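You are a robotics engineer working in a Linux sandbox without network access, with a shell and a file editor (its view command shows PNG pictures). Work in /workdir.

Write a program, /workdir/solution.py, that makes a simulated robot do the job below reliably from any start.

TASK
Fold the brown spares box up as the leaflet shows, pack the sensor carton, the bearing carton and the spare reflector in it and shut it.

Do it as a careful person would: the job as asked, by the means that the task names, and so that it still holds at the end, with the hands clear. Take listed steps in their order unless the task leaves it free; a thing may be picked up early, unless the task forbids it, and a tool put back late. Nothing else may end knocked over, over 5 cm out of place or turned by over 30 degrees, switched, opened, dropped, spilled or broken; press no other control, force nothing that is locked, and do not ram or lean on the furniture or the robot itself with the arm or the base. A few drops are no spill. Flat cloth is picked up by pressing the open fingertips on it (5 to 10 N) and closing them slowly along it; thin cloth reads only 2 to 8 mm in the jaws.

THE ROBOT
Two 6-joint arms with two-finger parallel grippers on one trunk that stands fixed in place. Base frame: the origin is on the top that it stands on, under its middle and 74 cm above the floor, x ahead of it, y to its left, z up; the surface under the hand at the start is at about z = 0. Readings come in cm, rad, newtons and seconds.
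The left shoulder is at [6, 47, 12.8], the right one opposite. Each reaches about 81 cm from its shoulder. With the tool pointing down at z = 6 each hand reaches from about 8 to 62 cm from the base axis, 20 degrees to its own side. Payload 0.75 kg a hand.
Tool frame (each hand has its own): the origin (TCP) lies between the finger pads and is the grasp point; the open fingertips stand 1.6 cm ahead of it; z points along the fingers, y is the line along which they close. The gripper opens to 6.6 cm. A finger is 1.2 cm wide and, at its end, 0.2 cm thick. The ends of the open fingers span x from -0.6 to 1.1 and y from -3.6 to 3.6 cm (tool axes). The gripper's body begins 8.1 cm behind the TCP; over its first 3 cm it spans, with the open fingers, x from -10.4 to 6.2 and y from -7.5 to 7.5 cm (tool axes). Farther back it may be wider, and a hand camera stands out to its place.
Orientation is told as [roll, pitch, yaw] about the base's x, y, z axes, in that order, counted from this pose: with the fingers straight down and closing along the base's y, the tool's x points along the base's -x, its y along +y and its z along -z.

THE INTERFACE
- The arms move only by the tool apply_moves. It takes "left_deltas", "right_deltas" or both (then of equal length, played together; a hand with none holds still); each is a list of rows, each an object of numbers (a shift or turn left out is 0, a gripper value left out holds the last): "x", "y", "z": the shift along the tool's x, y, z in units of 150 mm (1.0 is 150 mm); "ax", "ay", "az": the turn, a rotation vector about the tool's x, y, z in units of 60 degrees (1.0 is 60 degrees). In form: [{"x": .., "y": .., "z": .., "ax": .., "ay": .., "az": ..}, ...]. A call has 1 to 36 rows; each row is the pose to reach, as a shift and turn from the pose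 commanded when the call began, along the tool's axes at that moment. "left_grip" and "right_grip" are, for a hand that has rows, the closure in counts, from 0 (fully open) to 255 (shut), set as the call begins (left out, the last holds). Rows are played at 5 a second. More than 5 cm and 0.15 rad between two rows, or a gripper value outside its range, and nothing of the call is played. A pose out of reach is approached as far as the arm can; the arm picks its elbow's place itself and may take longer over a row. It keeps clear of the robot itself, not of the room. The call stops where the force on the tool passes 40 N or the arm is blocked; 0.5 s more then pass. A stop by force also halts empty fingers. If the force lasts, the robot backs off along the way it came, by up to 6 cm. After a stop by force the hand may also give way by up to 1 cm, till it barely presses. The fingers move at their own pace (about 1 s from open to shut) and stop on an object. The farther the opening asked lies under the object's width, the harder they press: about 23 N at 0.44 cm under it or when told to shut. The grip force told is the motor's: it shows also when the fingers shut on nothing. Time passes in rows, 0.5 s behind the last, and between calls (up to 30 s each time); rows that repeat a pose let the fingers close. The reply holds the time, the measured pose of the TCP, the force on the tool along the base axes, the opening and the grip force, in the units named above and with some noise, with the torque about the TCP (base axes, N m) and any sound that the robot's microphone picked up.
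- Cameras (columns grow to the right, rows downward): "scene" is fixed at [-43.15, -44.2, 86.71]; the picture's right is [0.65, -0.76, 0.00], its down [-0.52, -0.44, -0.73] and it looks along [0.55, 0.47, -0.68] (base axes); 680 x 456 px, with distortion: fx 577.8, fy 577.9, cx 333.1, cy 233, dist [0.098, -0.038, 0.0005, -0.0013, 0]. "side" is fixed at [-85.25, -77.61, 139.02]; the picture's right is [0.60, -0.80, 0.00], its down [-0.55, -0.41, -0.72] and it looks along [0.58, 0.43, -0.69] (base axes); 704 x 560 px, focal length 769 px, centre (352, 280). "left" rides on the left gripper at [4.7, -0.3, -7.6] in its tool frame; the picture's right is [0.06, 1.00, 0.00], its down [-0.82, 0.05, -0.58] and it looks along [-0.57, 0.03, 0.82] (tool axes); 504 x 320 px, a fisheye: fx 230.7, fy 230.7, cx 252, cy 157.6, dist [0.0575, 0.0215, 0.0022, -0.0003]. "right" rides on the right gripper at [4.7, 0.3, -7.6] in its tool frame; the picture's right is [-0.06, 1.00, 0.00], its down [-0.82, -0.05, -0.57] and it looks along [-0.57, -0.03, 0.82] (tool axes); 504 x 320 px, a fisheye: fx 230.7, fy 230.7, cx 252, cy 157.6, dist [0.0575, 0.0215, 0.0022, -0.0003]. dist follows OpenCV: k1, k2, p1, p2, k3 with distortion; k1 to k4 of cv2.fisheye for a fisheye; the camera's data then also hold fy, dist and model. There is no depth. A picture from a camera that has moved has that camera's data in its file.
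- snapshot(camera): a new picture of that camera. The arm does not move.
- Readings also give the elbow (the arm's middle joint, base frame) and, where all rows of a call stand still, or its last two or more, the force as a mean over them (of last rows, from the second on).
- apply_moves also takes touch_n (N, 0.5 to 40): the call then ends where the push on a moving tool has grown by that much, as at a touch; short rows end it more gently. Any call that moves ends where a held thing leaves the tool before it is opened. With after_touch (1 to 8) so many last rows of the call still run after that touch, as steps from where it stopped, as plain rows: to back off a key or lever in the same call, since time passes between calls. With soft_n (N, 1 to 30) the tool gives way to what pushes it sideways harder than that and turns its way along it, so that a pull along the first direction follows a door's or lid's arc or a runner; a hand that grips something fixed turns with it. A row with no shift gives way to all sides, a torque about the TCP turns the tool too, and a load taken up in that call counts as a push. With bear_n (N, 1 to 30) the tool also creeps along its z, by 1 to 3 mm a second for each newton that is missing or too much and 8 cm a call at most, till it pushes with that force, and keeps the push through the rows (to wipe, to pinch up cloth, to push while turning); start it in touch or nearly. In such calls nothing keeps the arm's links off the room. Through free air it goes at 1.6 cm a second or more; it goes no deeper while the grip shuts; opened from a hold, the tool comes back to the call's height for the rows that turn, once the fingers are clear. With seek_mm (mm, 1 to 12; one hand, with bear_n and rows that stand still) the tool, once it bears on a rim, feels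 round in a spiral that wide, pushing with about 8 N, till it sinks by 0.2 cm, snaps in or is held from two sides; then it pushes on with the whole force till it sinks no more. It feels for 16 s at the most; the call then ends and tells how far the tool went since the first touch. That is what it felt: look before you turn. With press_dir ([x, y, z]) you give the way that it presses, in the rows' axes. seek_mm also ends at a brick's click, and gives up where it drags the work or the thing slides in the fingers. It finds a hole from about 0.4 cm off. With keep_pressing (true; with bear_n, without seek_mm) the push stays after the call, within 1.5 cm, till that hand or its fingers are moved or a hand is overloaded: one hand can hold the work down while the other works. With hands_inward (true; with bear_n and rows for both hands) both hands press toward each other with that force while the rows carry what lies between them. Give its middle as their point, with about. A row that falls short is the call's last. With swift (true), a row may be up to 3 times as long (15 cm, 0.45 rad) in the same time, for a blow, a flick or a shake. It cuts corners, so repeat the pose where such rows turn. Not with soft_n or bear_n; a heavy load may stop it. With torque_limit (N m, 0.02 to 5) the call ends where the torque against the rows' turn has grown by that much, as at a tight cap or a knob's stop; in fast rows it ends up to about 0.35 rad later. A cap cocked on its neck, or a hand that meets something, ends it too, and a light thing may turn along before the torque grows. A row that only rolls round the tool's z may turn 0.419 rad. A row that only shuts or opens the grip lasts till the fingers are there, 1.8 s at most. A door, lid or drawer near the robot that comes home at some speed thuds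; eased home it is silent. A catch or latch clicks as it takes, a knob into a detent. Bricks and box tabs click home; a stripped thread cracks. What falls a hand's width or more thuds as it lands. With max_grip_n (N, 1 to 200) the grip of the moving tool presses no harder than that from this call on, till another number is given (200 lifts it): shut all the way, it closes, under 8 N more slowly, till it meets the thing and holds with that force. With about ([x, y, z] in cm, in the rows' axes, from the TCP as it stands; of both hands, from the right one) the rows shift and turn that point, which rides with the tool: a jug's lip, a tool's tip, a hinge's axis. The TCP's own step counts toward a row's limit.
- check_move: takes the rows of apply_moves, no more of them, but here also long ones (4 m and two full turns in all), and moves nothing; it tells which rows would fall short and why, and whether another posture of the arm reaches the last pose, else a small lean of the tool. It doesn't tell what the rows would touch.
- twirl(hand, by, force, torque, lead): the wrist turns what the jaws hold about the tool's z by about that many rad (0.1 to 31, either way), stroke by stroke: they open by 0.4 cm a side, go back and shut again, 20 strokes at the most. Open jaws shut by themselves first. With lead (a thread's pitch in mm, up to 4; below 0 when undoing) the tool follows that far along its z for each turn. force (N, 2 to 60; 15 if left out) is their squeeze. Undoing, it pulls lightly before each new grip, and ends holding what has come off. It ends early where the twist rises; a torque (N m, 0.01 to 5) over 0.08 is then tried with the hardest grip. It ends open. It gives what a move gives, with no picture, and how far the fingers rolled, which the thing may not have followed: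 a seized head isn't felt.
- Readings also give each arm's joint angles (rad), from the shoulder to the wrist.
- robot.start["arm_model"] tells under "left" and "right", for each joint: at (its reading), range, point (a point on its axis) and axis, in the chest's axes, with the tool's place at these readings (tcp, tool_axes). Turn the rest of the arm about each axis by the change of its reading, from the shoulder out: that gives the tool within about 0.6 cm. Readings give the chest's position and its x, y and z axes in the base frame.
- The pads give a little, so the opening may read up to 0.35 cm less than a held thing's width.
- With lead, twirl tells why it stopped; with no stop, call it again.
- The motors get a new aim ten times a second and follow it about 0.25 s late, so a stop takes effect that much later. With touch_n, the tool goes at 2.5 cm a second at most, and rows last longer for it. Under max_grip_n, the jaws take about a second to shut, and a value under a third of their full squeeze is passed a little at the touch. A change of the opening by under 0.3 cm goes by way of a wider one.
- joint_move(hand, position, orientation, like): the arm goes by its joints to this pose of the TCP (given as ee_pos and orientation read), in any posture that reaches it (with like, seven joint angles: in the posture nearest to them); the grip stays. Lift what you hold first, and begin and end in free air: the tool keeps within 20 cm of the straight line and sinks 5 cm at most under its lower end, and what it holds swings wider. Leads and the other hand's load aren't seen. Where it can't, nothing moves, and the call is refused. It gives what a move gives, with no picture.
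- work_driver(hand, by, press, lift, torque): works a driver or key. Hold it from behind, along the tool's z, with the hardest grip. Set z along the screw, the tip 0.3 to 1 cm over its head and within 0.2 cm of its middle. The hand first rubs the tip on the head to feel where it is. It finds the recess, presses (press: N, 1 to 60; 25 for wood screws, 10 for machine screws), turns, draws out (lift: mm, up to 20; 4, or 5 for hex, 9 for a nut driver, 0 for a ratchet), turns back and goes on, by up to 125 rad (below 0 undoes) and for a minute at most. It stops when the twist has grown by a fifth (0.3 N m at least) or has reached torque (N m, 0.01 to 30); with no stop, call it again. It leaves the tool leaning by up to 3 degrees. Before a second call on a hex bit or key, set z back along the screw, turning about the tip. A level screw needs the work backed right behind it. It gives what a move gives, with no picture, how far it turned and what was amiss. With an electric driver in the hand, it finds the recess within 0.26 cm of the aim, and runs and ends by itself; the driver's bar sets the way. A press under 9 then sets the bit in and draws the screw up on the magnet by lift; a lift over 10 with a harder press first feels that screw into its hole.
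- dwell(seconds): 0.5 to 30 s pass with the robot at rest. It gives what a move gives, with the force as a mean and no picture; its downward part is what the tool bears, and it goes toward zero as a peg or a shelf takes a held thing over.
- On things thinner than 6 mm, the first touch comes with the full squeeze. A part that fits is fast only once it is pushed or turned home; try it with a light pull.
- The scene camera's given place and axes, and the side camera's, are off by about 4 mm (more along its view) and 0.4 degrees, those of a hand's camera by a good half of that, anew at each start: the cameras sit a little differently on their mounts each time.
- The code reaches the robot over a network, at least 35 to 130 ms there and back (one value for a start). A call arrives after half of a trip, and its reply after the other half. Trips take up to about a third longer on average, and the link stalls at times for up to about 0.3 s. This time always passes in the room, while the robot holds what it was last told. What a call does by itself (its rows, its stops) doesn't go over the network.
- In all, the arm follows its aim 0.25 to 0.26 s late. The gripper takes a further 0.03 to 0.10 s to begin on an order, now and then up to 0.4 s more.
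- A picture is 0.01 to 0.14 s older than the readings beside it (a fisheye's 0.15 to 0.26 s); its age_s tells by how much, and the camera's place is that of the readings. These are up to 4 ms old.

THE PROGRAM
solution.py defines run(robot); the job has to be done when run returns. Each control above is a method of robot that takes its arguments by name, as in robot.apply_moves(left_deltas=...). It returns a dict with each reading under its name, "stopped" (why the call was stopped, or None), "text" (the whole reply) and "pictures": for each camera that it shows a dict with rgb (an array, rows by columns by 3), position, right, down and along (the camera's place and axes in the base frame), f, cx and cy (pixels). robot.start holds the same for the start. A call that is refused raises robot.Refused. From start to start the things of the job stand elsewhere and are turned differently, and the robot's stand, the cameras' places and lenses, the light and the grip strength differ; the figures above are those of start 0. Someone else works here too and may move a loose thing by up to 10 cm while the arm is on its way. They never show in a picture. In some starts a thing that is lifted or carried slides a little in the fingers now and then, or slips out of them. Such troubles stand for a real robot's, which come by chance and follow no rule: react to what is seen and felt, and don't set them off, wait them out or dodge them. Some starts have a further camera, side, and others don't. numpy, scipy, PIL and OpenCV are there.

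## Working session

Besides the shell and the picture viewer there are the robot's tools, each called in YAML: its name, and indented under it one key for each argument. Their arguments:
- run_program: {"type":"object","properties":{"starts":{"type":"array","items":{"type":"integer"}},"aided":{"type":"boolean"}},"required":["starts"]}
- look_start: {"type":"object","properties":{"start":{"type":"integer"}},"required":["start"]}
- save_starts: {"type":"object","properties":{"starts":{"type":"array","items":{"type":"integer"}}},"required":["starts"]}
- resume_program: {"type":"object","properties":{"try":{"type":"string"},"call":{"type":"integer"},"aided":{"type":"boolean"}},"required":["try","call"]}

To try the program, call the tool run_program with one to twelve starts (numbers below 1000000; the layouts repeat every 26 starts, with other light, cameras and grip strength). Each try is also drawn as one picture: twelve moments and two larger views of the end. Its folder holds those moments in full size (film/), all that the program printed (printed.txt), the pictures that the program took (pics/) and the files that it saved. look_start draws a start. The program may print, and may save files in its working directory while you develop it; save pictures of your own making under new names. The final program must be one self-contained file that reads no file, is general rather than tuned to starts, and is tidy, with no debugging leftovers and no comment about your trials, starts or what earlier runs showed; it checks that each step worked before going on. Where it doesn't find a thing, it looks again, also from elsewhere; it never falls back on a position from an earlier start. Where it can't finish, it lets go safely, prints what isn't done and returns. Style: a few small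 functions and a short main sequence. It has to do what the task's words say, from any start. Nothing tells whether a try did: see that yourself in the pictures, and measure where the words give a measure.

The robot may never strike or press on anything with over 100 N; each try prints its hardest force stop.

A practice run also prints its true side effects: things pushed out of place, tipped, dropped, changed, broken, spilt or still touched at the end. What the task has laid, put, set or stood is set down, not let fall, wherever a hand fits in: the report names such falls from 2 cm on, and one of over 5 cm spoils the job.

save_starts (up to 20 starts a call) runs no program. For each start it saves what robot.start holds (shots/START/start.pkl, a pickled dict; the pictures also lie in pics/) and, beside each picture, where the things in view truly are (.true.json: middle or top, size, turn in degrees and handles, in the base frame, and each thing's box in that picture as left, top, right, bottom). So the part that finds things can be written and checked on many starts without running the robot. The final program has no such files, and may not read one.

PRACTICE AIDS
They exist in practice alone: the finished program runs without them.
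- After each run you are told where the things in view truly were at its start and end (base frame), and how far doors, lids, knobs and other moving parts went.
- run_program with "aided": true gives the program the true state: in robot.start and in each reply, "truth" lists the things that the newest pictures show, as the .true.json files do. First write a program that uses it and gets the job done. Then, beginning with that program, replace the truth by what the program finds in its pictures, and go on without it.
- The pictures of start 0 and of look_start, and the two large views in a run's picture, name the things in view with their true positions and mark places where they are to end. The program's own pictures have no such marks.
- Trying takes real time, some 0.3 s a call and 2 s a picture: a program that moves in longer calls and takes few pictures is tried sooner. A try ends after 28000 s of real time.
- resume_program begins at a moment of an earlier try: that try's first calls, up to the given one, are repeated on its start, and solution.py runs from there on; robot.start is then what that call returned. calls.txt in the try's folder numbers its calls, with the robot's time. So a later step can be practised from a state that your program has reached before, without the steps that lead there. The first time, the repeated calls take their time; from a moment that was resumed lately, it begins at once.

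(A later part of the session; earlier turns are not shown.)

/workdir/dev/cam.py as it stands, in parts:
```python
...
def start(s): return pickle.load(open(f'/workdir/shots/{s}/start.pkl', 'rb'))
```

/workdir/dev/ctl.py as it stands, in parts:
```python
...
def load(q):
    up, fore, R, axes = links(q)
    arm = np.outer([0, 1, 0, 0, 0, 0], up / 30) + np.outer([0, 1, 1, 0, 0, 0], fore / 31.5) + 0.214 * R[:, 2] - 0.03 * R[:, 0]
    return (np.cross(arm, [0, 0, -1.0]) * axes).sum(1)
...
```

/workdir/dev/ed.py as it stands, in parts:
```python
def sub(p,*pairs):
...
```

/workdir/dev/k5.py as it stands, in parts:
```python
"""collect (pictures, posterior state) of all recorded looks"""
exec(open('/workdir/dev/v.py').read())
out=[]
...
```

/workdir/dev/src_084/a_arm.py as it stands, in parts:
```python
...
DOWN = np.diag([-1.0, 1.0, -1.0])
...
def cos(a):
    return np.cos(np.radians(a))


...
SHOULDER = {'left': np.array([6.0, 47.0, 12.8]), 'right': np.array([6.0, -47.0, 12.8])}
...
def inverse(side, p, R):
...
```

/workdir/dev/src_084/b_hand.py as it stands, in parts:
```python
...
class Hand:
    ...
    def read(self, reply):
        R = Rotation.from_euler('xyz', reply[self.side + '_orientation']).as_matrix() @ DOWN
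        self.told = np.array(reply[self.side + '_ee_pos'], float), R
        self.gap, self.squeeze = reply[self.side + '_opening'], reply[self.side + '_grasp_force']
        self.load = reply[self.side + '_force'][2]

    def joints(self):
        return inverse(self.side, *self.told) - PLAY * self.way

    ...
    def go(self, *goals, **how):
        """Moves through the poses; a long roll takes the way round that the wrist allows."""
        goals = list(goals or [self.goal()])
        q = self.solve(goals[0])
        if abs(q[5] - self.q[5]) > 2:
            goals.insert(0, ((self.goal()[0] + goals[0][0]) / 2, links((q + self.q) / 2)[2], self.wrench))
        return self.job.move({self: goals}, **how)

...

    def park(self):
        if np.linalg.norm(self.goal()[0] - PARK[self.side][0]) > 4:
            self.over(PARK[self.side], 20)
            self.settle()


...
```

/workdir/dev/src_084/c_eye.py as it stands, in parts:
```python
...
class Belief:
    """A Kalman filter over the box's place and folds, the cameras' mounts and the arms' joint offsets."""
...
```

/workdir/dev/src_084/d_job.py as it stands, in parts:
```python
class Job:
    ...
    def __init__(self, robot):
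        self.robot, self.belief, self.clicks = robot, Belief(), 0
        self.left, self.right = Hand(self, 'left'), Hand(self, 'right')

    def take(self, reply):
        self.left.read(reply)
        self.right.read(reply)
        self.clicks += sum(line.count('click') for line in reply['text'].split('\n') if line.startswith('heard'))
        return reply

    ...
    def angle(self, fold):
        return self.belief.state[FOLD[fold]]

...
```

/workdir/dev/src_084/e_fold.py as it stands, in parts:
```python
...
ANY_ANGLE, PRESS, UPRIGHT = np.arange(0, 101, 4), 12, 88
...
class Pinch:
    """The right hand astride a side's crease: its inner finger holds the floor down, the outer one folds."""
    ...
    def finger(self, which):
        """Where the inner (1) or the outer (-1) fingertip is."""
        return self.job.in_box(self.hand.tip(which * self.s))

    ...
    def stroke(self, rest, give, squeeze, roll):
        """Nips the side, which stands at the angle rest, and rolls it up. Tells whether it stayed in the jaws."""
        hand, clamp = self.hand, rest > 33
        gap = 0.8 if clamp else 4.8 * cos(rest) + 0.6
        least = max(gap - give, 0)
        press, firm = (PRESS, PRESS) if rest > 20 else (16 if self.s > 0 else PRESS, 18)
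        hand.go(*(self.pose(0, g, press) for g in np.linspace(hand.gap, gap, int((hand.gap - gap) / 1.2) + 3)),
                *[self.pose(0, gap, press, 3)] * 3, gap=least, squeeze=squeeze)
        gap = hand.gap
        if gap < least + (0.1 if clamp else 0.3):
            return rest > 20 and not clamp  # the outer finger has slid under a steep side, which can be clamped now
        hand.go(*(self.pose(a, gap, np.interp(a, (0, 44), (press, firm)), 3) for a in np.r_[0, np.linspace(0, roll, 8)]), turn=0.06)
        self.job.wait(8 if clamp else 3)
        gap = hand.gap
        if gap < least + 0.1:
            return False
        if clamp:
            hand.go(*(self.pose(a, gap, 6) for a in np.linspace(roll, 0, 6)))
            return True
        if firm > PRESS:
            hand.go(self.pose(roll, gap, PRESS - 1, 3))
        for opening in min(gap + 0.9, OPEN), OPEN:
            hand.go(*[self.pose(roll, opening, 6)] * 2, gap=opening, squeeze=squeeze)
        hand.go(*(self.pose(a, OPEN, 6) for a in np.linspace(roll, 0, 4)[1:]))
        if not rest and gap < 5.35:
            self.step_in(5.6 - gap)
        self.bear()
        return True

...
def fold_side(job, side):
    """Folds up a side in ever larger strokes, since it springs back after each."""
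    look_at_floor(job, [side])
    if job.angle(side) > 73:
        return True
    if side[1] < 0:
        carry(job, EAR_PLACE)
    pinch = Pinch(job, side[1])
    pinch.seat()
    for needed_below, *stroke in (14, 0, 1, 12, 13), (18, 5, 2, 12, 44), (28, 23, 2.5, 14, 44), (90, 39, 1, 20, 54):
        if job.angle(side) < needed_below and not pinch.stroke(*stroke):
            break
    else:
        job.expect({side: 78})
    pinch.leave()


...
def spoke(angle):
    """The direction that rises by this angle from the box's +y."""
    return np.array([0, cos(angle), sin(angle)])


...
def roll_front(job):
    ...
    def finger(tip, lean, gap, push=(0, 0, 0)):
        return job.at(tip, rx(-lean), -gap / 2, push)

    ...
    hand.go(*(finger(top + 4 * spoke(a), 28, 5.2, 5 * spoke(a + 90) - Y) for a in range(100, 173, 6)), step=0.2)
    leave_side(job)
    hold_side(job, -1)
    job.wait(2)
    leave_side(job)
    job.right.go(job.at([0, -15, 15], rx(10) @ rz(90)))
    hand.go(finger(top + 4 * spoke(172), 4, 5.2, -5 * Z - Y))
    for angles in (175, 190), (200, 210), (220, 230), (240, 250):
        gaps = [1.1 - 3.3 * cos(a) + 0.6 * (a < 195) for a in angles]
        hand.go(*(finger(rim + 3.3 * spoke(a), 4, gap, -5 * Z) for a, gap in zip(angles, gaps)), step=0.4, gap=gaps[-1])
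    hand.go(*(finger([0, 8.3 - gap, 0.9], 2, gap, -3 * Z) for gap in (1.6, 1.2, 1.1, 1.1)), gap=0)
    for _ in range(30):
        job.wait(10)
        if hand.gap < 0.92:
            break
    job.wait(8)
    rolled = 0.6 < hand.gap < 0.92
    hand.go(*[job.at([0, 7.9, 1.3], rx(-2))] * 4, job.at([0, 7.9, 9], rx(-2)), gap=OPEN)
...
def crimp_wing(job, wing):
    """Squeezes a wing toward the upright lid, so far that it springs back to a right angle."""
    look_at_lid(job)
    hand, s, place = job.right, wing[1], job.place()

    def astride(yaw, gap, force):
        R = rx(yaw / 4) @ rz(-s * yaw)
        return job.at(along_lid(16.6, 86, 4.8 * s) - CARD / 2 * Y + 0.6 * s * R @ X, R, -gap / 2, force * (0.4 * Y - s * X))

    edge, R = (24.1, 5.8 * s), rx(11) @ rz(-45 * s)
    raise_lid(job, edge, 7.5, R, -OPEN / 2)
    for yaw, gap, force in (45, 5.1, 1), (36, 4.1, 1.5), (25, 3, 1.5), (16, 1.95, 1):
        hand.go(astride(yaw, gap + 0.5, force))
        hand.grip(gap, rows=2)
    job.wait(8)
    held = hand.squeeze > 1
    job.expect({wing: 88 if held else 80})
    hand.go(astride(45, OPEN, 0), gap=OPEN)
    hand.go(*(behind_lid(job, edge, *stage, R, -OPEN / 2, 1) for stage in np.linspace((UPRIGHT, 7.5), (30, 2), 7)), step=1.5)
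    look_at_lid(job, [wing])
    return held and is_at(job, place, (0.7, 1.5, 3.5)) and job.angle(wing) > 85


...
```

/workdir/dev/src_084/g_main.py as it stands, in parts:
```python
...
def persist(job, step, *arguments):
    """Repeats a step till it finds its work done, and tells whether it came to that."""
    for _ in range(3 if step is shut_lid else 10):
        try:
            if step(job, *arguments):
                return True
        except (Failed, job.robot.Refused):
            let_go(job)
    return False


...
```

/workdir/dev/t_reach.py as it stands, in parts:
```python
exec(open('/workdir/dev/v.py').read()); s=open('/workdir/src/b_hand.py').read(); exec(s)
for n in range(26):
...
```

```bash
cd /workdir && python3 - <<'E'
import pickle,numpy as np,glob
np.set_printoptions(precision=2,suppress=True,linewidth=200)
s=pickle.load(open('shots/125/start.pkl','rb'))
print({k:v for k,v in s.items() if 'ee_pos' in k or 'joint' in k})
print([j['range'] for j in s['arm_model']['right']['joints']] if 'joints' in s['arm_model']['right'] else s['arm_model']['right'].keys())
A=[]
for p in sorted(glob.glob('shots/*/start.pkl')):
    s=pickle.load(open(p,'rb'))
    for h,y in (('left',47),('right',-47)):
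        e=np.array(s[h+'_ee_pos']); A.append((np.hypot(e[0]-6,e[1]-y),*e,s[h+'_joint angles'][3],s[h+'_joint angles'][5],int(p.split('/')[1])))
A=np.array(sorted(A)); print(A[-8:])
E
for r in 084_start113 084_start117 084_start128 084_start108; do sed -n '/^# 13 /,/^# 14 /p' runs/$r/log.txt | grep -E 'roll_front:(861|867|870|871)' | cut -c1-140| sed 's/roll_front://'; echo; done
```

```text
{'left_ee_pos': [39.76, 30.21, 23.17], 'left_joint angles': [0.463, 0.073, 0.0, 1.47, 0.0, 1.621, 0.459], 'right_ee_pos': [35.06, -1.93, 20.23], 'right_joint angles': [0.998, 0.911, 0.0, 0.185, 0.0, 2.065, 0.988]}
dict_keys(['at', 'range', 'point', 'axis', 'slides', 'tcp', 'tool_axes'])
[[  51.52   34.91    4.36   20.31    0.68    1.84    9.  ]
 [  51.64   28.72   -0.63   20.25    0.67    1.84   12.  ]
 [  52.55   28.76    0.36   20.32    0.54    1.9  5008.  ]
 [  53.39   35.08   -2.22   20.25    0.35    1.99   15.  ]
 [  53.49   28.64    1.46   20.21    0.28    2.02    3.  ]
 [  53.53   28.66    1.5    20.26    0.28    2.02   16.  ]
 [  53.54   35.04   -2.02   20.24    0.26    2.03 5013.  ]
 [  53.63   35.06   -1.93   20.23    0.18    2.06  125.  ]]
  261 861 l -0.2,6.4,5.2 e-0.2,-0.2,0.1 F0,1,5 w5.22/1 IW=13 WT=58 FW=90 S-=80 FE-=106
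  262 861 l -0.2,6.2,4.3 e-0.2,-0.2,0.0 F-0,2,7 w5.22/1 IW=18 WT=67 S-=84 FE-=110
  272 867 l -0.4,6.8,4.6 e-0.4,0.1,-0.7 F-1,3,3 w5.21/1 box 17.6,-12.7,2.0 WT=82
  273 870 l -0.4,7.0,3.4 e-0.4,0.4,-0.8 F-1,2,6 w4.89/0 S+=90 WT=96
  274 870 l -0.4,6.8,2.6 e-0.4,0.2,-0.5 F0,0,7 w4.00/1 IW=26 WT=98
  275 870 l -0.4,7.2,1.7 e-0.4,0.2,-0.6 F1,-4,5 w3.24/1 IW=45
  276 870 l -0.4,7.6,1.4 e-0.4,0.2,-0.4 F1,-2,0 w2.35/4 box 17.6,-12.4,0.0 IW=63 WT=95 FW=89
!! 276 870 stopped in row 2 (left hand): the held thing left the tool; the commanded pose is now the measured one
  277 870 l -0.2,7.6,1.4 e-0.2,0.2,-0.4 F-0,-1,2 w2.53/1 r 0.1,-14.8,15.0 e0.1,0.2,0.0 F0,0,0 w4.05/0 IW=60
!! 277 870 stopped in row 1 (left hand): the held thing left the tool; the commanded pose is now the measured one
  278 870 l -0.2,7.6,1.4 e-0.2,0.2,-0.4 F1,-2,2 w2.55/2 r -0.0,-15.0,15.0 e-0.0,0.0,-0.0 F0,-0,0 w4.05/0
  279 871 l -0.4,7.7,1.3 e-0.4,-0.1,0.5 F-0,-4,11 w2.01/28 IW=72 WT=90

  265 861 l 0.0,6.5,4.9 e0.0,-0.1,-0.1 F-1,0,6 w5.28/1 FW=90 WT=50 S-=81 IW=24 FE-=99
  266 861 l 0.1,6.4,4.0 e0.1,-0.0,-0.3 F-1,-1,5 w5.28/1 WT=67 S-=85
  276 867 l -0.0,7.1,4.5 e-0.0,0.4,-0.9 F-1,3,3 w5.24/0 FW=86 WT=82
  277 870 l -0.0,7.2,3.3 e-0.0,0.5,-0.9 F1,-0,6 w4.94/0 S+=90 FE+=91 FW=88 WT=96 S-=90
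  278 870 l -0.1,7.1,2.2 e-0.1,0.5,-1.0 F1,-1,6 w3.95/1 box 17.4,-12.3,3.0 IW=37
  279 870 l -0.2,7.4,1.8 e-0.2,0.5,-0.5 F-1,3,-0 w3.25/2 IW=46
!! 279 870 stopped in row 4 (left hand): the held thing left the tool; the commanded pose is now the measured one
  280 870 l -0.2,7.0,1.8 e-0.2,0.0,-0.5 F0,-2,5 w3.25/3 r 0.0,-15.0,14.8 e0.0,0.0,-0.2 F-0,-0,1 w4.03/0 box 17.1,-12.5,2.0
  281 870 l -0.3,7.2,1.6 e-0.3,-0.3,-0.2 F0,0,3 w2.49/3 IW=58
!! 281 870 stopped in row 2 (left hand): the held thing left the tool; the commanded pose is now the measured one
  282 870 l -0.3,7.2,1.6 e-0.3,-0.2,-0.1 F-0,-3,5 w2.09/8 r 0.0,-15.1,15.1 e0.0,-0.1,0.1 F-0,-1,-1 w4.03/0 IW=63
  283 871 l -0.1,7.2,1.6 e-0.1,-0.5,0.7 F-0,-2,8 w1.98/32 WT=94 IW=67

  262 861 l 0.0,6.5,5.2 e0.0,-0.1,0.1 F0,2,5 w5.22/2 S-=81 FW=90 FE-=102 WT=56 IW=14 FE+=90
  263 861 l 0.1,6.3,4.5 e0.1,-0.1,0.2 F1,1,6 w5.22/2 S-=84 FE-=105 WT=66
  273 867 l -0.0,7.1,4.6 e-0.0,0.3,-0.7 F-1,3,3 w5.18/0 box 18.0,-12.7,2.0 WT=88 IW=8
  274 870 l -0.1,7.1,3.5 e-0.1,0.4,-0.7 F-0,-0,6 w4.93/0 WT=97 IW=14
  275 870 l 0.0,6.9,2.7 e0.0,0.3,-0.5 F-0,-1,6 w3.94/0 IW=26
  276 870 l -0.1,7.4,1.5 e-0.1,0.5,-0.8 F1,-3,1 w3.26/3 box 17.9,-12.4,1.0 IW=47
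  277 870 l -0.1,7.8,1.4 e-0.1,0.4,-0.4 F0,-3,2 w2.30/6 IW=61
  278 871 l 0.1,7.8,1.4 e0.1,0.0,0.5 F-1,0,3 w2.11/33 FW=89 WT=95 IW=65

  278 861 l -0.1,6.4,5.1 e-0.1,-0.2,0.0 F-0,1,5 w5.29/1 FW=90 WT=56 S-=81 IW=14 FE-=102
  279 861 l -0.1,6.2,4.4 e-0.1,-0.2,0.1 F-0,1,8 w5.26/0 WT=67 S-=84 FE-=104
  289 867 l -0.2,6.9,4.6 e-0.2,0.2,-0.7 F-1,3,2 w5.26/1 box 17.8,-12.6,2.0 WT=84 IW=11
  290 870 l -0.1,7.0,3.5 e-0.1,0.4,-0.7 F-0,0,5 w4.97/0 S+=90 FE+=90 WT=97 IW=14
  291 870 l -0.1,6.8,2.6 e-0.1,0.2,-0.5 F0,-1,5 w3.96/0 WT=98 IW=26
  292 870 l -0.2,7.2,1.6 e-0.2,0.3,-0.7 F0,-0,1 w3.20/2 box 17.8,-12.3,2.0 IW=46
!! 292 870 stopped in row 4 (left hand): the held thing left the tool; the commanded pose is now the measured one
  293 870 l -0.2,7.2,1.6 e-0.2,0.2,-0.7 F1,-3,2 w3.24/2 r -0.1,-15.1,14.8 e-0.1,-0.1,-0.2 F0,0,0 w4.03/0
  294 870 l -0.1,7.4,1.6 e-0.1,-0.0,-0.2 F0,-2,2 w3.53/2 FW=88 WT=95 IW=50
!! 294 870 stopped in row 2 (left hand): the held thing left the tool; the commanded pose is now the measured one
  295 870 l 0.0,7.7,1.5 e0.0,0.2,-0.3 F1,-1,3 w2.20/4 r 0.1,-14.9,15.2 e0.1,0.1,0.2 F-0,-2,-1 w4.03/0 box 18.1,-12.3,1.0 IW=63
  296 871 l 0.1,7.5,1.5 e0.1,-0.2,0.6 F-1,0,7 w2.02/32 IW=67
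```

```bash
cd /workdir && ./SD 084 108 109 119 124 129 | sed -E 's/V ([0-9]+) \[[^]]*\]/\1/; s/ \| F[0-9]+ 0\.[0-9]+\/.*~8[0-9]$/ OK/' | cut -c1-150; ./C 084_start124 68 84 | cut -c1-140
```

```text
== 108
70 S+=0/0 | F18 5.76/10>5.29/0>4.36/0
85 S+=0/0 | F17 5.51/9>5.44/9=16>5.44/9~3 | F14 5.00/10>4.46/9=48>4.46/10~24 | F14 3.89/12>3.82/11=70>3.82/12~38~36 OK
124 S+=78/77
128 S-=2/0 | F18 5.51/10>5.44/10=16>5.44/9~2 | F8 4.93/9>4.50/10=48>4.50/10~24 | F12 3.92/13=26>3.82/12=72>3.78/12~39 OK
176 S-=79/78
== 109
69 S+=2/0 | F17 5.71/9>5.24/0>4.32/0
84 S+=1/0 | F17 5.73/9>4.91/0>4.38/0
99 S+=3/0 | F18 5.86/10>5.79/9=17>5.77/10~3 | F17 5.59/10>4.46/10=50>4.46/10~25 | F16 3.02/7=45>3.51/3=35 !! 122 stroke:715 stopped in row 3 (right ha
132 S+=50/52 OK
148 S+=77/77
152 S-=0/0 | F26 5.66/10>5.59/9=16>5.58/10~3 | F19 5.46/10>4.49/8=49>4.49/10~25 | F18 2.91/6=46>3.41/2=38 !! 184 stroke:715 stopped in row 3 (right ha
194 S-=58/53 OK
219 S-=78/78
== 119
78 S+=2/0 | F17 5.58/10>5.13/0>4.32/0
93 S+=1/0 | F18 5.76/10>5.28/0>4.35/0
108 S+=3/0 | F17 5.79/10>5.73/10=16>5.70/9~3 | F19 5.58/10>4.41/10=48>4.41/10~24 | F14 4.05/12>3.93/12=69>3.93/12~37~34 OK
147 S+=78/78
151 S-=0/0 | F30 5.61/10>5.52/10=16>5.52/9~3 | F15 5.55/10>4.53/7=50>4.47/10~25 | F18 3.12/7=43>2.61/2=56 !! 183 stroke:715 stopped in row 6 (right ha
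192 S-=50/54
201 S-=49/54 | F23 1.05/17=88>0.24/22=134>0.24/22~88
217 S-=80/79
== 124
68 S+=0/0 | F20 5.83/11>5.74/10=17>5.74/10~3 | F19 5.74/11>4.27/8=47 !! 83 stroke:715 stopped in row 16 (right hand): t !! FAILED 83 stopped in row 16
96 S+=17/21 | F16 5.04/10>3.96/12=68>3.94/12~38 | F16 2.40/3=53>0.29/9=81>0.31/22=132~87
121 S+=79/79
125 S-=2/0 | F24 5.74/11>5.66/11=16>5.64/10~3 | F18 5.66/10>4.44/11=50>4.44/11~25 | F16 3.96/12>3.62/12=77>3.60/11~60~42 OK
173 S-=79/78
== 129
69 S+=3/0 | F18 5.84/13>5.75/11=17>5.75/10~4 | F18 5.52/10>4.49/11=48>4.49/11~24 | F14 4.03/12>3.91/11=70>3.91/11~38~35 OK
108 S+=77/78
112 S-=1/0 | F14 5.20/10>5.13/11=16>5.13/12~2 | F15 6.03/12>3.33/0=11>3.33/0
147 S-=12/11 | F22 5.84/12>5.73/12=28>5.70/12~11 | F21 5.82/12>4.37/12=57>4.37/12~30 | F16 3.84/12>3.50/12=80>3.45/12~64~44 OK
186 S-=78/76
  69 seat:686 r 10.9,-0.1,1.5 e-0.0,-0.1,0.1 F0,-0,0 w6.60/0
  70 seat:688 r 10.8,-0.2,0.4 e-0.2,-0.2,-0.0 F-1,-2,8 w6.55/0
  71 seat:691 r 10.7,0.1,0.2 e-0.2,0.1,-0.0 F1,0,24 w6.60/0
  72 bear:680 r 10.8,0.2,0.1 e0.1,0.1,-0.0 F-0,-0,20 w6.58/0
  73 bear:680 r 10.8,0.2,0.1 e0.0,0.1,-0.1 F-0,0,18 w6.58/0
  74 stroke:710 r 10.4,-0.2,0.1 e0.2,-0.2,-0.1 F8,3,20 w5.83/11 box 16.2,-17.6,-1.0
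  75 stroke:715 r 10.1,-0.1,0.8 e-0.2,-0.2,-0.0 F3,1,22 w5.74/10 S+=17
  76 stroke:716 r 10.1,-0.1,0.8 e-0.2,-0.2,-0.0 F4,1,22 w5.74/10
  77 stroke:724 r 10.1,-0.1,0.8 e-0.2,-0.2,0.0 F5,1,16 w5.74/10
  78 stroke:726 r 10.3,0.1,0.9 e-0.4,-0.0,0.0 F-3,-3,10 w6.60/0 S+=3
  79 stroke:726 r 10.3,0.1,0.9 e-0.4,0.0,0.0 F-4,-4,10 w6.60/0
  80 stroke:727 r 10.5,0.0,0.1 e-0.2,-0.0,-0.0 F-4,-5,17 w6.58/0
  81 bear:680 r 10.5,0.1,0.1 e-0.2,-0.0,-0.0 F-5,-3,20 w6.53/0
  82 stroke:710 r 10.5,-0.2,0.1 e0.3,-0.2,-0.1 F8,3,19 w5.74/11
  83 stroke:715 r 9.9,-0.1,1.9 e0.3,-0.2,-0.3 F2,-1,4 w4.27/8 box 15.9,-17.6,-1.0 S+=47
!! 83 stroke:715 stopped in row 16 (right hand): the force on the tool passed its limit at 40 N (the readings are from after the stop); the 
!! FAILED 83 stopped in row 16 (right hand): the force on the tool passed ['fold_side:749', 'stroke:715', 'go:180', 'move:522']
  84 let_go:1265 r 9.5,-0.1,2.6 e0.0,0.0,0.2 F-0,0,-2 w3.50/0 box 15.5,-17.7,-1.0 S+=21
```

```bash
cd /workdir && python3 - <<'E'
import sys; sys.path.insert(0,'/workdir/dev')
from ed import sub
sub('e_fold.py', "(16 if self.s > 0 else PRESS, 18)", "(16 if self.s > 0 else PRESS, 17)",
 "    pinch = Pinch(job, side[1])\n", "    pinch, nip = Pinch(job, side[1]), 12 + 1.5 * (job.attempt % 3)\n",
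 "(14, 0, 1, 12, 13), (18, 5, 2, 12, 44), (28, 23, 2.5, 14, 44)","(14, 0, 1, nip, 13), (18, 5, 2, 12, 44), (28, 23, 2, 14, 44)",
 "and job.angle(wing) > 85", "and job.angle(wing) > (70 if job.attempt else 85)",
 "        gaps = [1.1 - 3.3 * cos(a) + 0.6 * (a < 195) for a in angles]\n        hand.go(*(finger(rim + 3.3 * spoke(a), 4,", "        gaps = [1.1 - 3.2 * cos(a) + 0.6 * (a < 195) for a in angles]\n        hand.go(*(finger(rim + [0, 3.2, 2.6] * spoke(a), 4,")
sub('d_job.py', "self.robot, self.belief, self.clicks = robot, Belief(), 0", "self.robot, self.belief, self.clicks, self.attempt = robot, Belief(), 0, 0")
sub('g_main.py', "for _ in range(3 if step is shut_lid else 10):", "for job.attempt in range(3 if step is shut_lid else 10):")
sub('b_hand.py', "        self.load = reply[self.side + '_force'][2]\n", "        self.load, self.elbow = reply[self.side + '_force'][2], reply[self.side + '_joint angles'][3]\n",
 "    def park(self):\n", '''    def bend_elbow(self):
        """Draws a stretched arm in by its joints, since along a straight path its elbow might bend downward."""
        p, R = self.told
        p = p + 0.08 * (SHOULDER[self.side] - p) + 2 * Z
        self.job.take(self.job.robot.joint_move(
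            hand=self.side, position=p.tolist(), orientation=Rotation.from_matrix(R @ DOWN).as_euler('xyz').tolist(),
            like=np.insert(inverse(self.side, p, R), 2, 0).tolist()))
        self.aim, self.q = (p, R), self.joints()

    def park(self):
        if self.elbow < 0.6:
            with suppress(self.job.robot.Refused):
                self.bend_elbow()
''')
E
python3 - <<'E'
import pickle,numpy as np
exec(open('/workdir/src/a_arm.py').read())
s=pickle.load(open('/workdir/shots/125/start.pkl','rb'))
for h in 'left','right':
    R=Rotation.from_euler('xyz',s[h+'_orientation']).as_matrix()@DOWN
    print(s[h+'_joint angles'],inverse(h,np.array(s[h+'_ee_pos']),R).round(2), np.round(s['arm_model'][h]['axis'],1).tolist())
import glob
for p in glob.glob('/workdir/shots/*/start.pkl'):
    s=pickle.load(open(p,'rb'))
    if s['left_joint angles'][3]<.7: print(p,s['left_joint angles'])
E
```

```text
[0.463, 0.073, 0.0, 1.47, 0.0, 1.621, 0.459] [-0.46  0.07  1.47  0.    1.62 -0.46] [[0.0, 0.0, -1.0], [0.4, 0.9, 0.0], [0.0, 0.0, 0.0], [0.4, 0.9, 0.0], [-0.9, 0.4, -0.0], [0.4, 0.9, 0.0], [0.0, -0.0, 1.0]]
[0.998, 0.911, 0.0, 0.185, 0.0, 2.065, 0.988] [ 1.    0.87  0.27 -0.    2.02  0.99] [[0.0, 0.0, 1.0], [-0.8, 0.5, 0.0], [0.0, 0.0, 0.0], [-0.8, 0.5, 0.0], [0.5, 0.7, 0.5], [-0.8, 0.5, 0.0], [-0.0, -0.0, -1.0]]
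/workdir/shots/9/start.pkl [0.976, 0.649, 0.0, 0.679, 0.0, 1.838, 0.967]
```

```bash
cd /workdir && wc -l src/*.py && cat src/a_arm.py src/b_hand.py
```

```text
   94 src/a_arm.py
  132 src/b_hand.py
  269 src/c_eye.py
   88 src/d_job.py
  449 src/e_fold.py
  223 src/f_pack.py
   59 src/g_main.py
   93 src/z_dev.py
 1407 total
"""Folds the spares box as its leaflet shows, packs the three spares and shuts the lid.

Lengths are in cm, forces in N, joint angles in rad and all other angles in degrees.
"""
import re
from collections import namedtuple
from contextlib import suppress
from itertools import product

import cv2
import numpy as np
from scipy.spatial.transform import Rotation

X, Y, Z = np.eye(3)
DOWN = np.diag([-1.0, 1.0, -1.0])


class Failed(Exception):
    """A step didn't work out."""


def cos(a):
    return np.cos(np.radians(a))


def sin(a):
    return np.sin(np.radians(a))


def turned(vector):
    return cv2.Rodrigues(np.asarray(vector, float))[0]


def turn_of(R):
    return Rotation.from_matrix(R).as_rotvec()


def rx(a):
    return turned(np.radians(a) * X)


def ry(a):
    return turned(np.radians(a) * Y)


def rz(a):
    return turned(np.radians(a) * Z)


# ---------------------------------------------------------------------------------------------- the arms

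SHOULDER = {'left': np.array([6.0, 47.0, 12.8]), 'right': np.array([6.0, -47.0, 12.8])}
UPPER, BEND, FORE, HAND = np.hypot(6, 30), np.arctan2(6, 30), 30.0, 19.97
LOWEST, HIGHEST = np.array([-3, -1.78, 0.3, -3, 0.1, -3.05]), np.array([3, 1.2, 3.05, 3, 2.17, 3.05])
TIP, OPEN = np.array([0.3, 0.0, 1.6]), 6.6
STIFFNESS = np.array([65, 180, 130, 65, 125, 10.0])
SAG, FRICTION, LOAD_FRICTION, PLAY = np.array([[0, 13.7, 6.4, 31, 21.7, 0], [4.5, 1.9, 0, 3.4, 2, 5.6],
                                               [0, 7.1, 9.6, 7.4, 5.9, 0], [3, 0, 0, 6, 3, 2]]) / 1000


def links(q):
    """Upper arm, forearm, tool axes and joint axes at these joint angles."""
    waist = turned(q[0] * Z)
    elbow = waist @ turned((q[1] + q[2]) * Y)
    rolled = elbow @ turned(q[3] * Z)
    R = rolled @ turned(q[4] * Y) @ turned(q[5] * Z)
    axes = np.array([Z, waist @ Y, waist @ Y, elbow @ Z, rolled @ Y, R @ Z])
    return UPPER * waist @ turned((q[1] + BEND) * Y) @ Z, FORE * elbow @ Z, R, axes


def forward(side, q):
    upper, fore, R, _ = links(q)
    return SHOULDER[side] + upper + fore + HAND * R @ Z, R


def inverse(side, p, R):
    wrist = p - HAND * R @ Z - SHOULDER[side]
    fold = np.arccos(np.clip((wrist @ wrist - UPPER ** 2 - FORE ** 2) / (2 * UPPER * FORE), -1, 1))
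    waist = np.arctan2(wrist[1], wrist[0])
    lean = np.arctan2(np.hypot(*wrist[:2]), wrist[2]) - np.arctan2(FORE * np.sin(fold), UPPER + FORE * np.cos(fold))
    M = (turned(waist * Z) @ turned((lean + fold) * Y)).T @ R
    return np.array([waist, lean - BEND, fold + BEND, np.arctan2(M[1, 2], M[0, 2]),
                     np.arccos(np.clip(M[2, 2], -1, 1)), np.arctan2(M[2, 1], -M[2, 0])])


def lead(q, way, wrench):
    """How far the soft joints must be aimed past q to stand there, moving this way and pushing so."""
    upper, fore, R, axes = links(q)
    beyond = np.outer([1, 1, 0, 0, 0, 0], upper), np.outer([1, 1, 1, 0, 0, 0], fore)
    weight = (np.cross(beyond[0] / 30 + beyond[1] / 31.5 + R @ [-0.03, 0, 0.214], -Z) * axes).sum(1)
    torque = np.cross(axes, sum(beyond) + R @ (HAND * Z + TIP)) @ wrench[:3] / 100 + axes @ wrench[3:]
    return torque / STIFFNESS - SAG * weight + way * (PLAY + FRICTION + LOAD_FRICTION * np.abs(weight))


def pose(tip, R=np.eye(3), finger=0.0, push=(0, 0, 0)):
    """A pose of the fingertips' middle, turned by R from straight down, with the wrench it exerts.

    The point that stands at tip and pushes lies finger cm along the tool's y."""
    R = R @ DOWN
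    return np.array(tip, float) - finger * R @ Y, R, np.r_[push, np.cross(finger * R @ Y, push) / 100]


def between(a, b, share):
    return a[0] + share * (b[0] - a[0]), a[1] @ turned(share * turn_of(a[1].T @ b[1])), a[2] + share * (b[2] - a[2])


class Hand:
    """One arm. Poses are true ones: its joint offsets, sag and friction are made up for."""

    def __init__(self, job, side):
        self.job, self.side, self.way, self.wrench = job, side, np.zeros(6), np.zeros(6)
        self.read(job.robot.start)
        self.aim, self.q = (self.told[0] + 0.55 * Z, self.told[1]), self.joints()

    def read(self, reply):
        R = Rotation.from_euler('xyz', reply[self.side + '_orientation']).as_matrix() @ DOWN
        self.told = np.array(reply[self.side + '_ee_pos'], float), R
        self.gap, self.squeeze = reply[self.side + '_opening'], reply[self.side + '_grasp_force']
        self.load, self.elbow = reply[self.side + '_force'][2], reply[self.side + '_joint angles'][3]

    def joints(self):
        return inverse(self.side, *self.told) - PLAY * self.way

    def offset(self):
        return self.job.belief.state[OFFSET[self.side]]

    def tip(self, finger=0):
        """Where the middle of the fingertips is, or (+1, -1) one of them."""
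        p, R = forward(self.side, self.joints() + self.offset())
        return p + R @ (TIP + finger * self.gap / 2 * Y)

    def goal(self):
        p, R = forward(self.side, self.q + self.offset())
        return p + R @ TIP, R, self.wrench

    def solve(self, goal):
        return inverse(self.side, goal[0] - goal[1] @ TIP, goal[1]) - self.offset()

    def reaches(self, goal, margin=0.0):
        q = self.solve(goal)
        return ((LOWEST + margin < q) & (q < HIGHEST - margin)).all()

    def near(self, tip, R):
        """The free pose at tip, drawn toward the middle of the arm's range as far as it takes to reach it."""
        out = (tip - SHOULDER[self.side]) * [1, 1, 0]
        pull = out * (35 / np.linalg.norm(out) - 1)
        goals = [(tip + share * pull, R, np.zeros(6)) for share in np.linspace(0, 1, 30)]
        return next((goal for goal in goals if self.reaches(goal, 0.02)), goals[0])

    def rows(self, goals):
        """The rows of one call that lead through these poses."""
        (p0, R0), rows = self.aim, []
        for goal in goals:
            q = self.solve(goal)
            self.way, self.q, self.wrench = np.clip(self.way + (q - self.q) / 0.004, -1, 1), q, goal[2]
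            p, R = forward(self.side, q + lead(q, self.way, self.wrench))
            shift, turn = p - self.aim[0], turn_of(self.aim[1].T @ R)
            share = 1 / max(1, np.linalg.norm(shift) / 4.8, np.linalg.norm(turn) / 0.145)
            self.aim = p, R = self.aim[0] + share * shift, self.aim[1] @ turned(share * turn)
            row = np.r_[R0.T @ (p - p0) / 15, turn_of(R0.T @ R) / np.radians(60)]
            rows.append(dict(zip(('x', 'y', 'z', 'ax', 'ay', 'az'), row.tolist())))
        return rows

    def settle(self, load=0.0):
        """Works out from the readings what the motors aim at, in free air or borne up by a load."""
        self.q, self.wrench = self.joints(), np.zeros(6)
        self.aim = forward(self.side, self.q + lead(self.q, self.way, np.r_[-load * Z, 0, 0, 0]))

    def softness(self):
        """How far the fingertips yield upward per newton."""
        free, pressed = (forward(self.side, self.q + lead(self.q, 0, np.r_[f * Z, 0, 0, 0]))[0] for f in (0, 1))
        return (pressed - free)[2]

    def go(self, *goals, **how):
        """Moves through the poses; a long roll takes the way round that the wrist allows."""
        goals = list(goals or [self.goal()])
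        q = self.solve(goals[0])
        if abs(q[5] - self.q[5]) > 2:
            goals.insert(0, ((self.goal()[0] + goals[0][0]) / 2, links((q + self.q) / 2)[2], self.wrench))
        return self.job.move({self: goals}, **how)

    def grip(self, gap, squeeze=200, rows=4):
        """Opens or shuts the jaws where they are."""
        self.go(*[self.goal()] * rows, gap=gap, squeeze=squeeze)

    def feel_down(self, goal, step):
        """Sinks to the pose in small steps. Tells whether it got there before it bore on something."""
        start = self.goal()
        for share in np.linspace(0, 1, int(np.linalg.norm(goal[0] - start[0]) / step) + 2)[1:]:
            self.go(between(start, goal, share))
            if self.load > 6:
                return False
        return True

    def back_off(self, distance, **how):
        tip, R, _ = self.goal()
        self.go(self.near(tip - distance * R @ Z, R), **how)

    def over(self, goal, height, **how):
        """Travels at this height at least to above the pose, and down to it."""
        ends = [self.near(np.r_[tip[:2], max(tip[2], height)], R) for tip, R, _ in (self.goal(), goal)]
        if self.goal()[0][2] < height - 1:
            self.go(ends[0])
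        self.go(ends[1], goal, **how)

    def bend_elbow(self):
        """Draws a stretched arm in by its joints, since along a straight path its elbow might bend downward."""
        p, R = self.told
        p = p + 0.08 * (SHOULDER[self.side] - p) + 2 * Z
        self.job.take(self.job.robot.joint_move(
            hand=self.side, position=p.tolist(), orientation=Rotation.from_matrix(R @ DOWN).as_euler('xyz').tolist(),
            like=np.insert(inverse(self.side, p, R), 2, 0).tolist()))
        self.aim, self.q = (p, R), self.joints()

    def park(self):
        if self.elbow < 0.6:
            with suppress(self.job.robot.Refused):
                self.bend_elbow()
        if np.linalg.norm(self.goal()[0] - PARK[self.side][0]) > 4:
            self.over(PARK[self.side], 20)
            self.settle()


PARK = {'left': pose([32, 45, 22]), 'right': pose([27, -40, 24], rz(20))}
```

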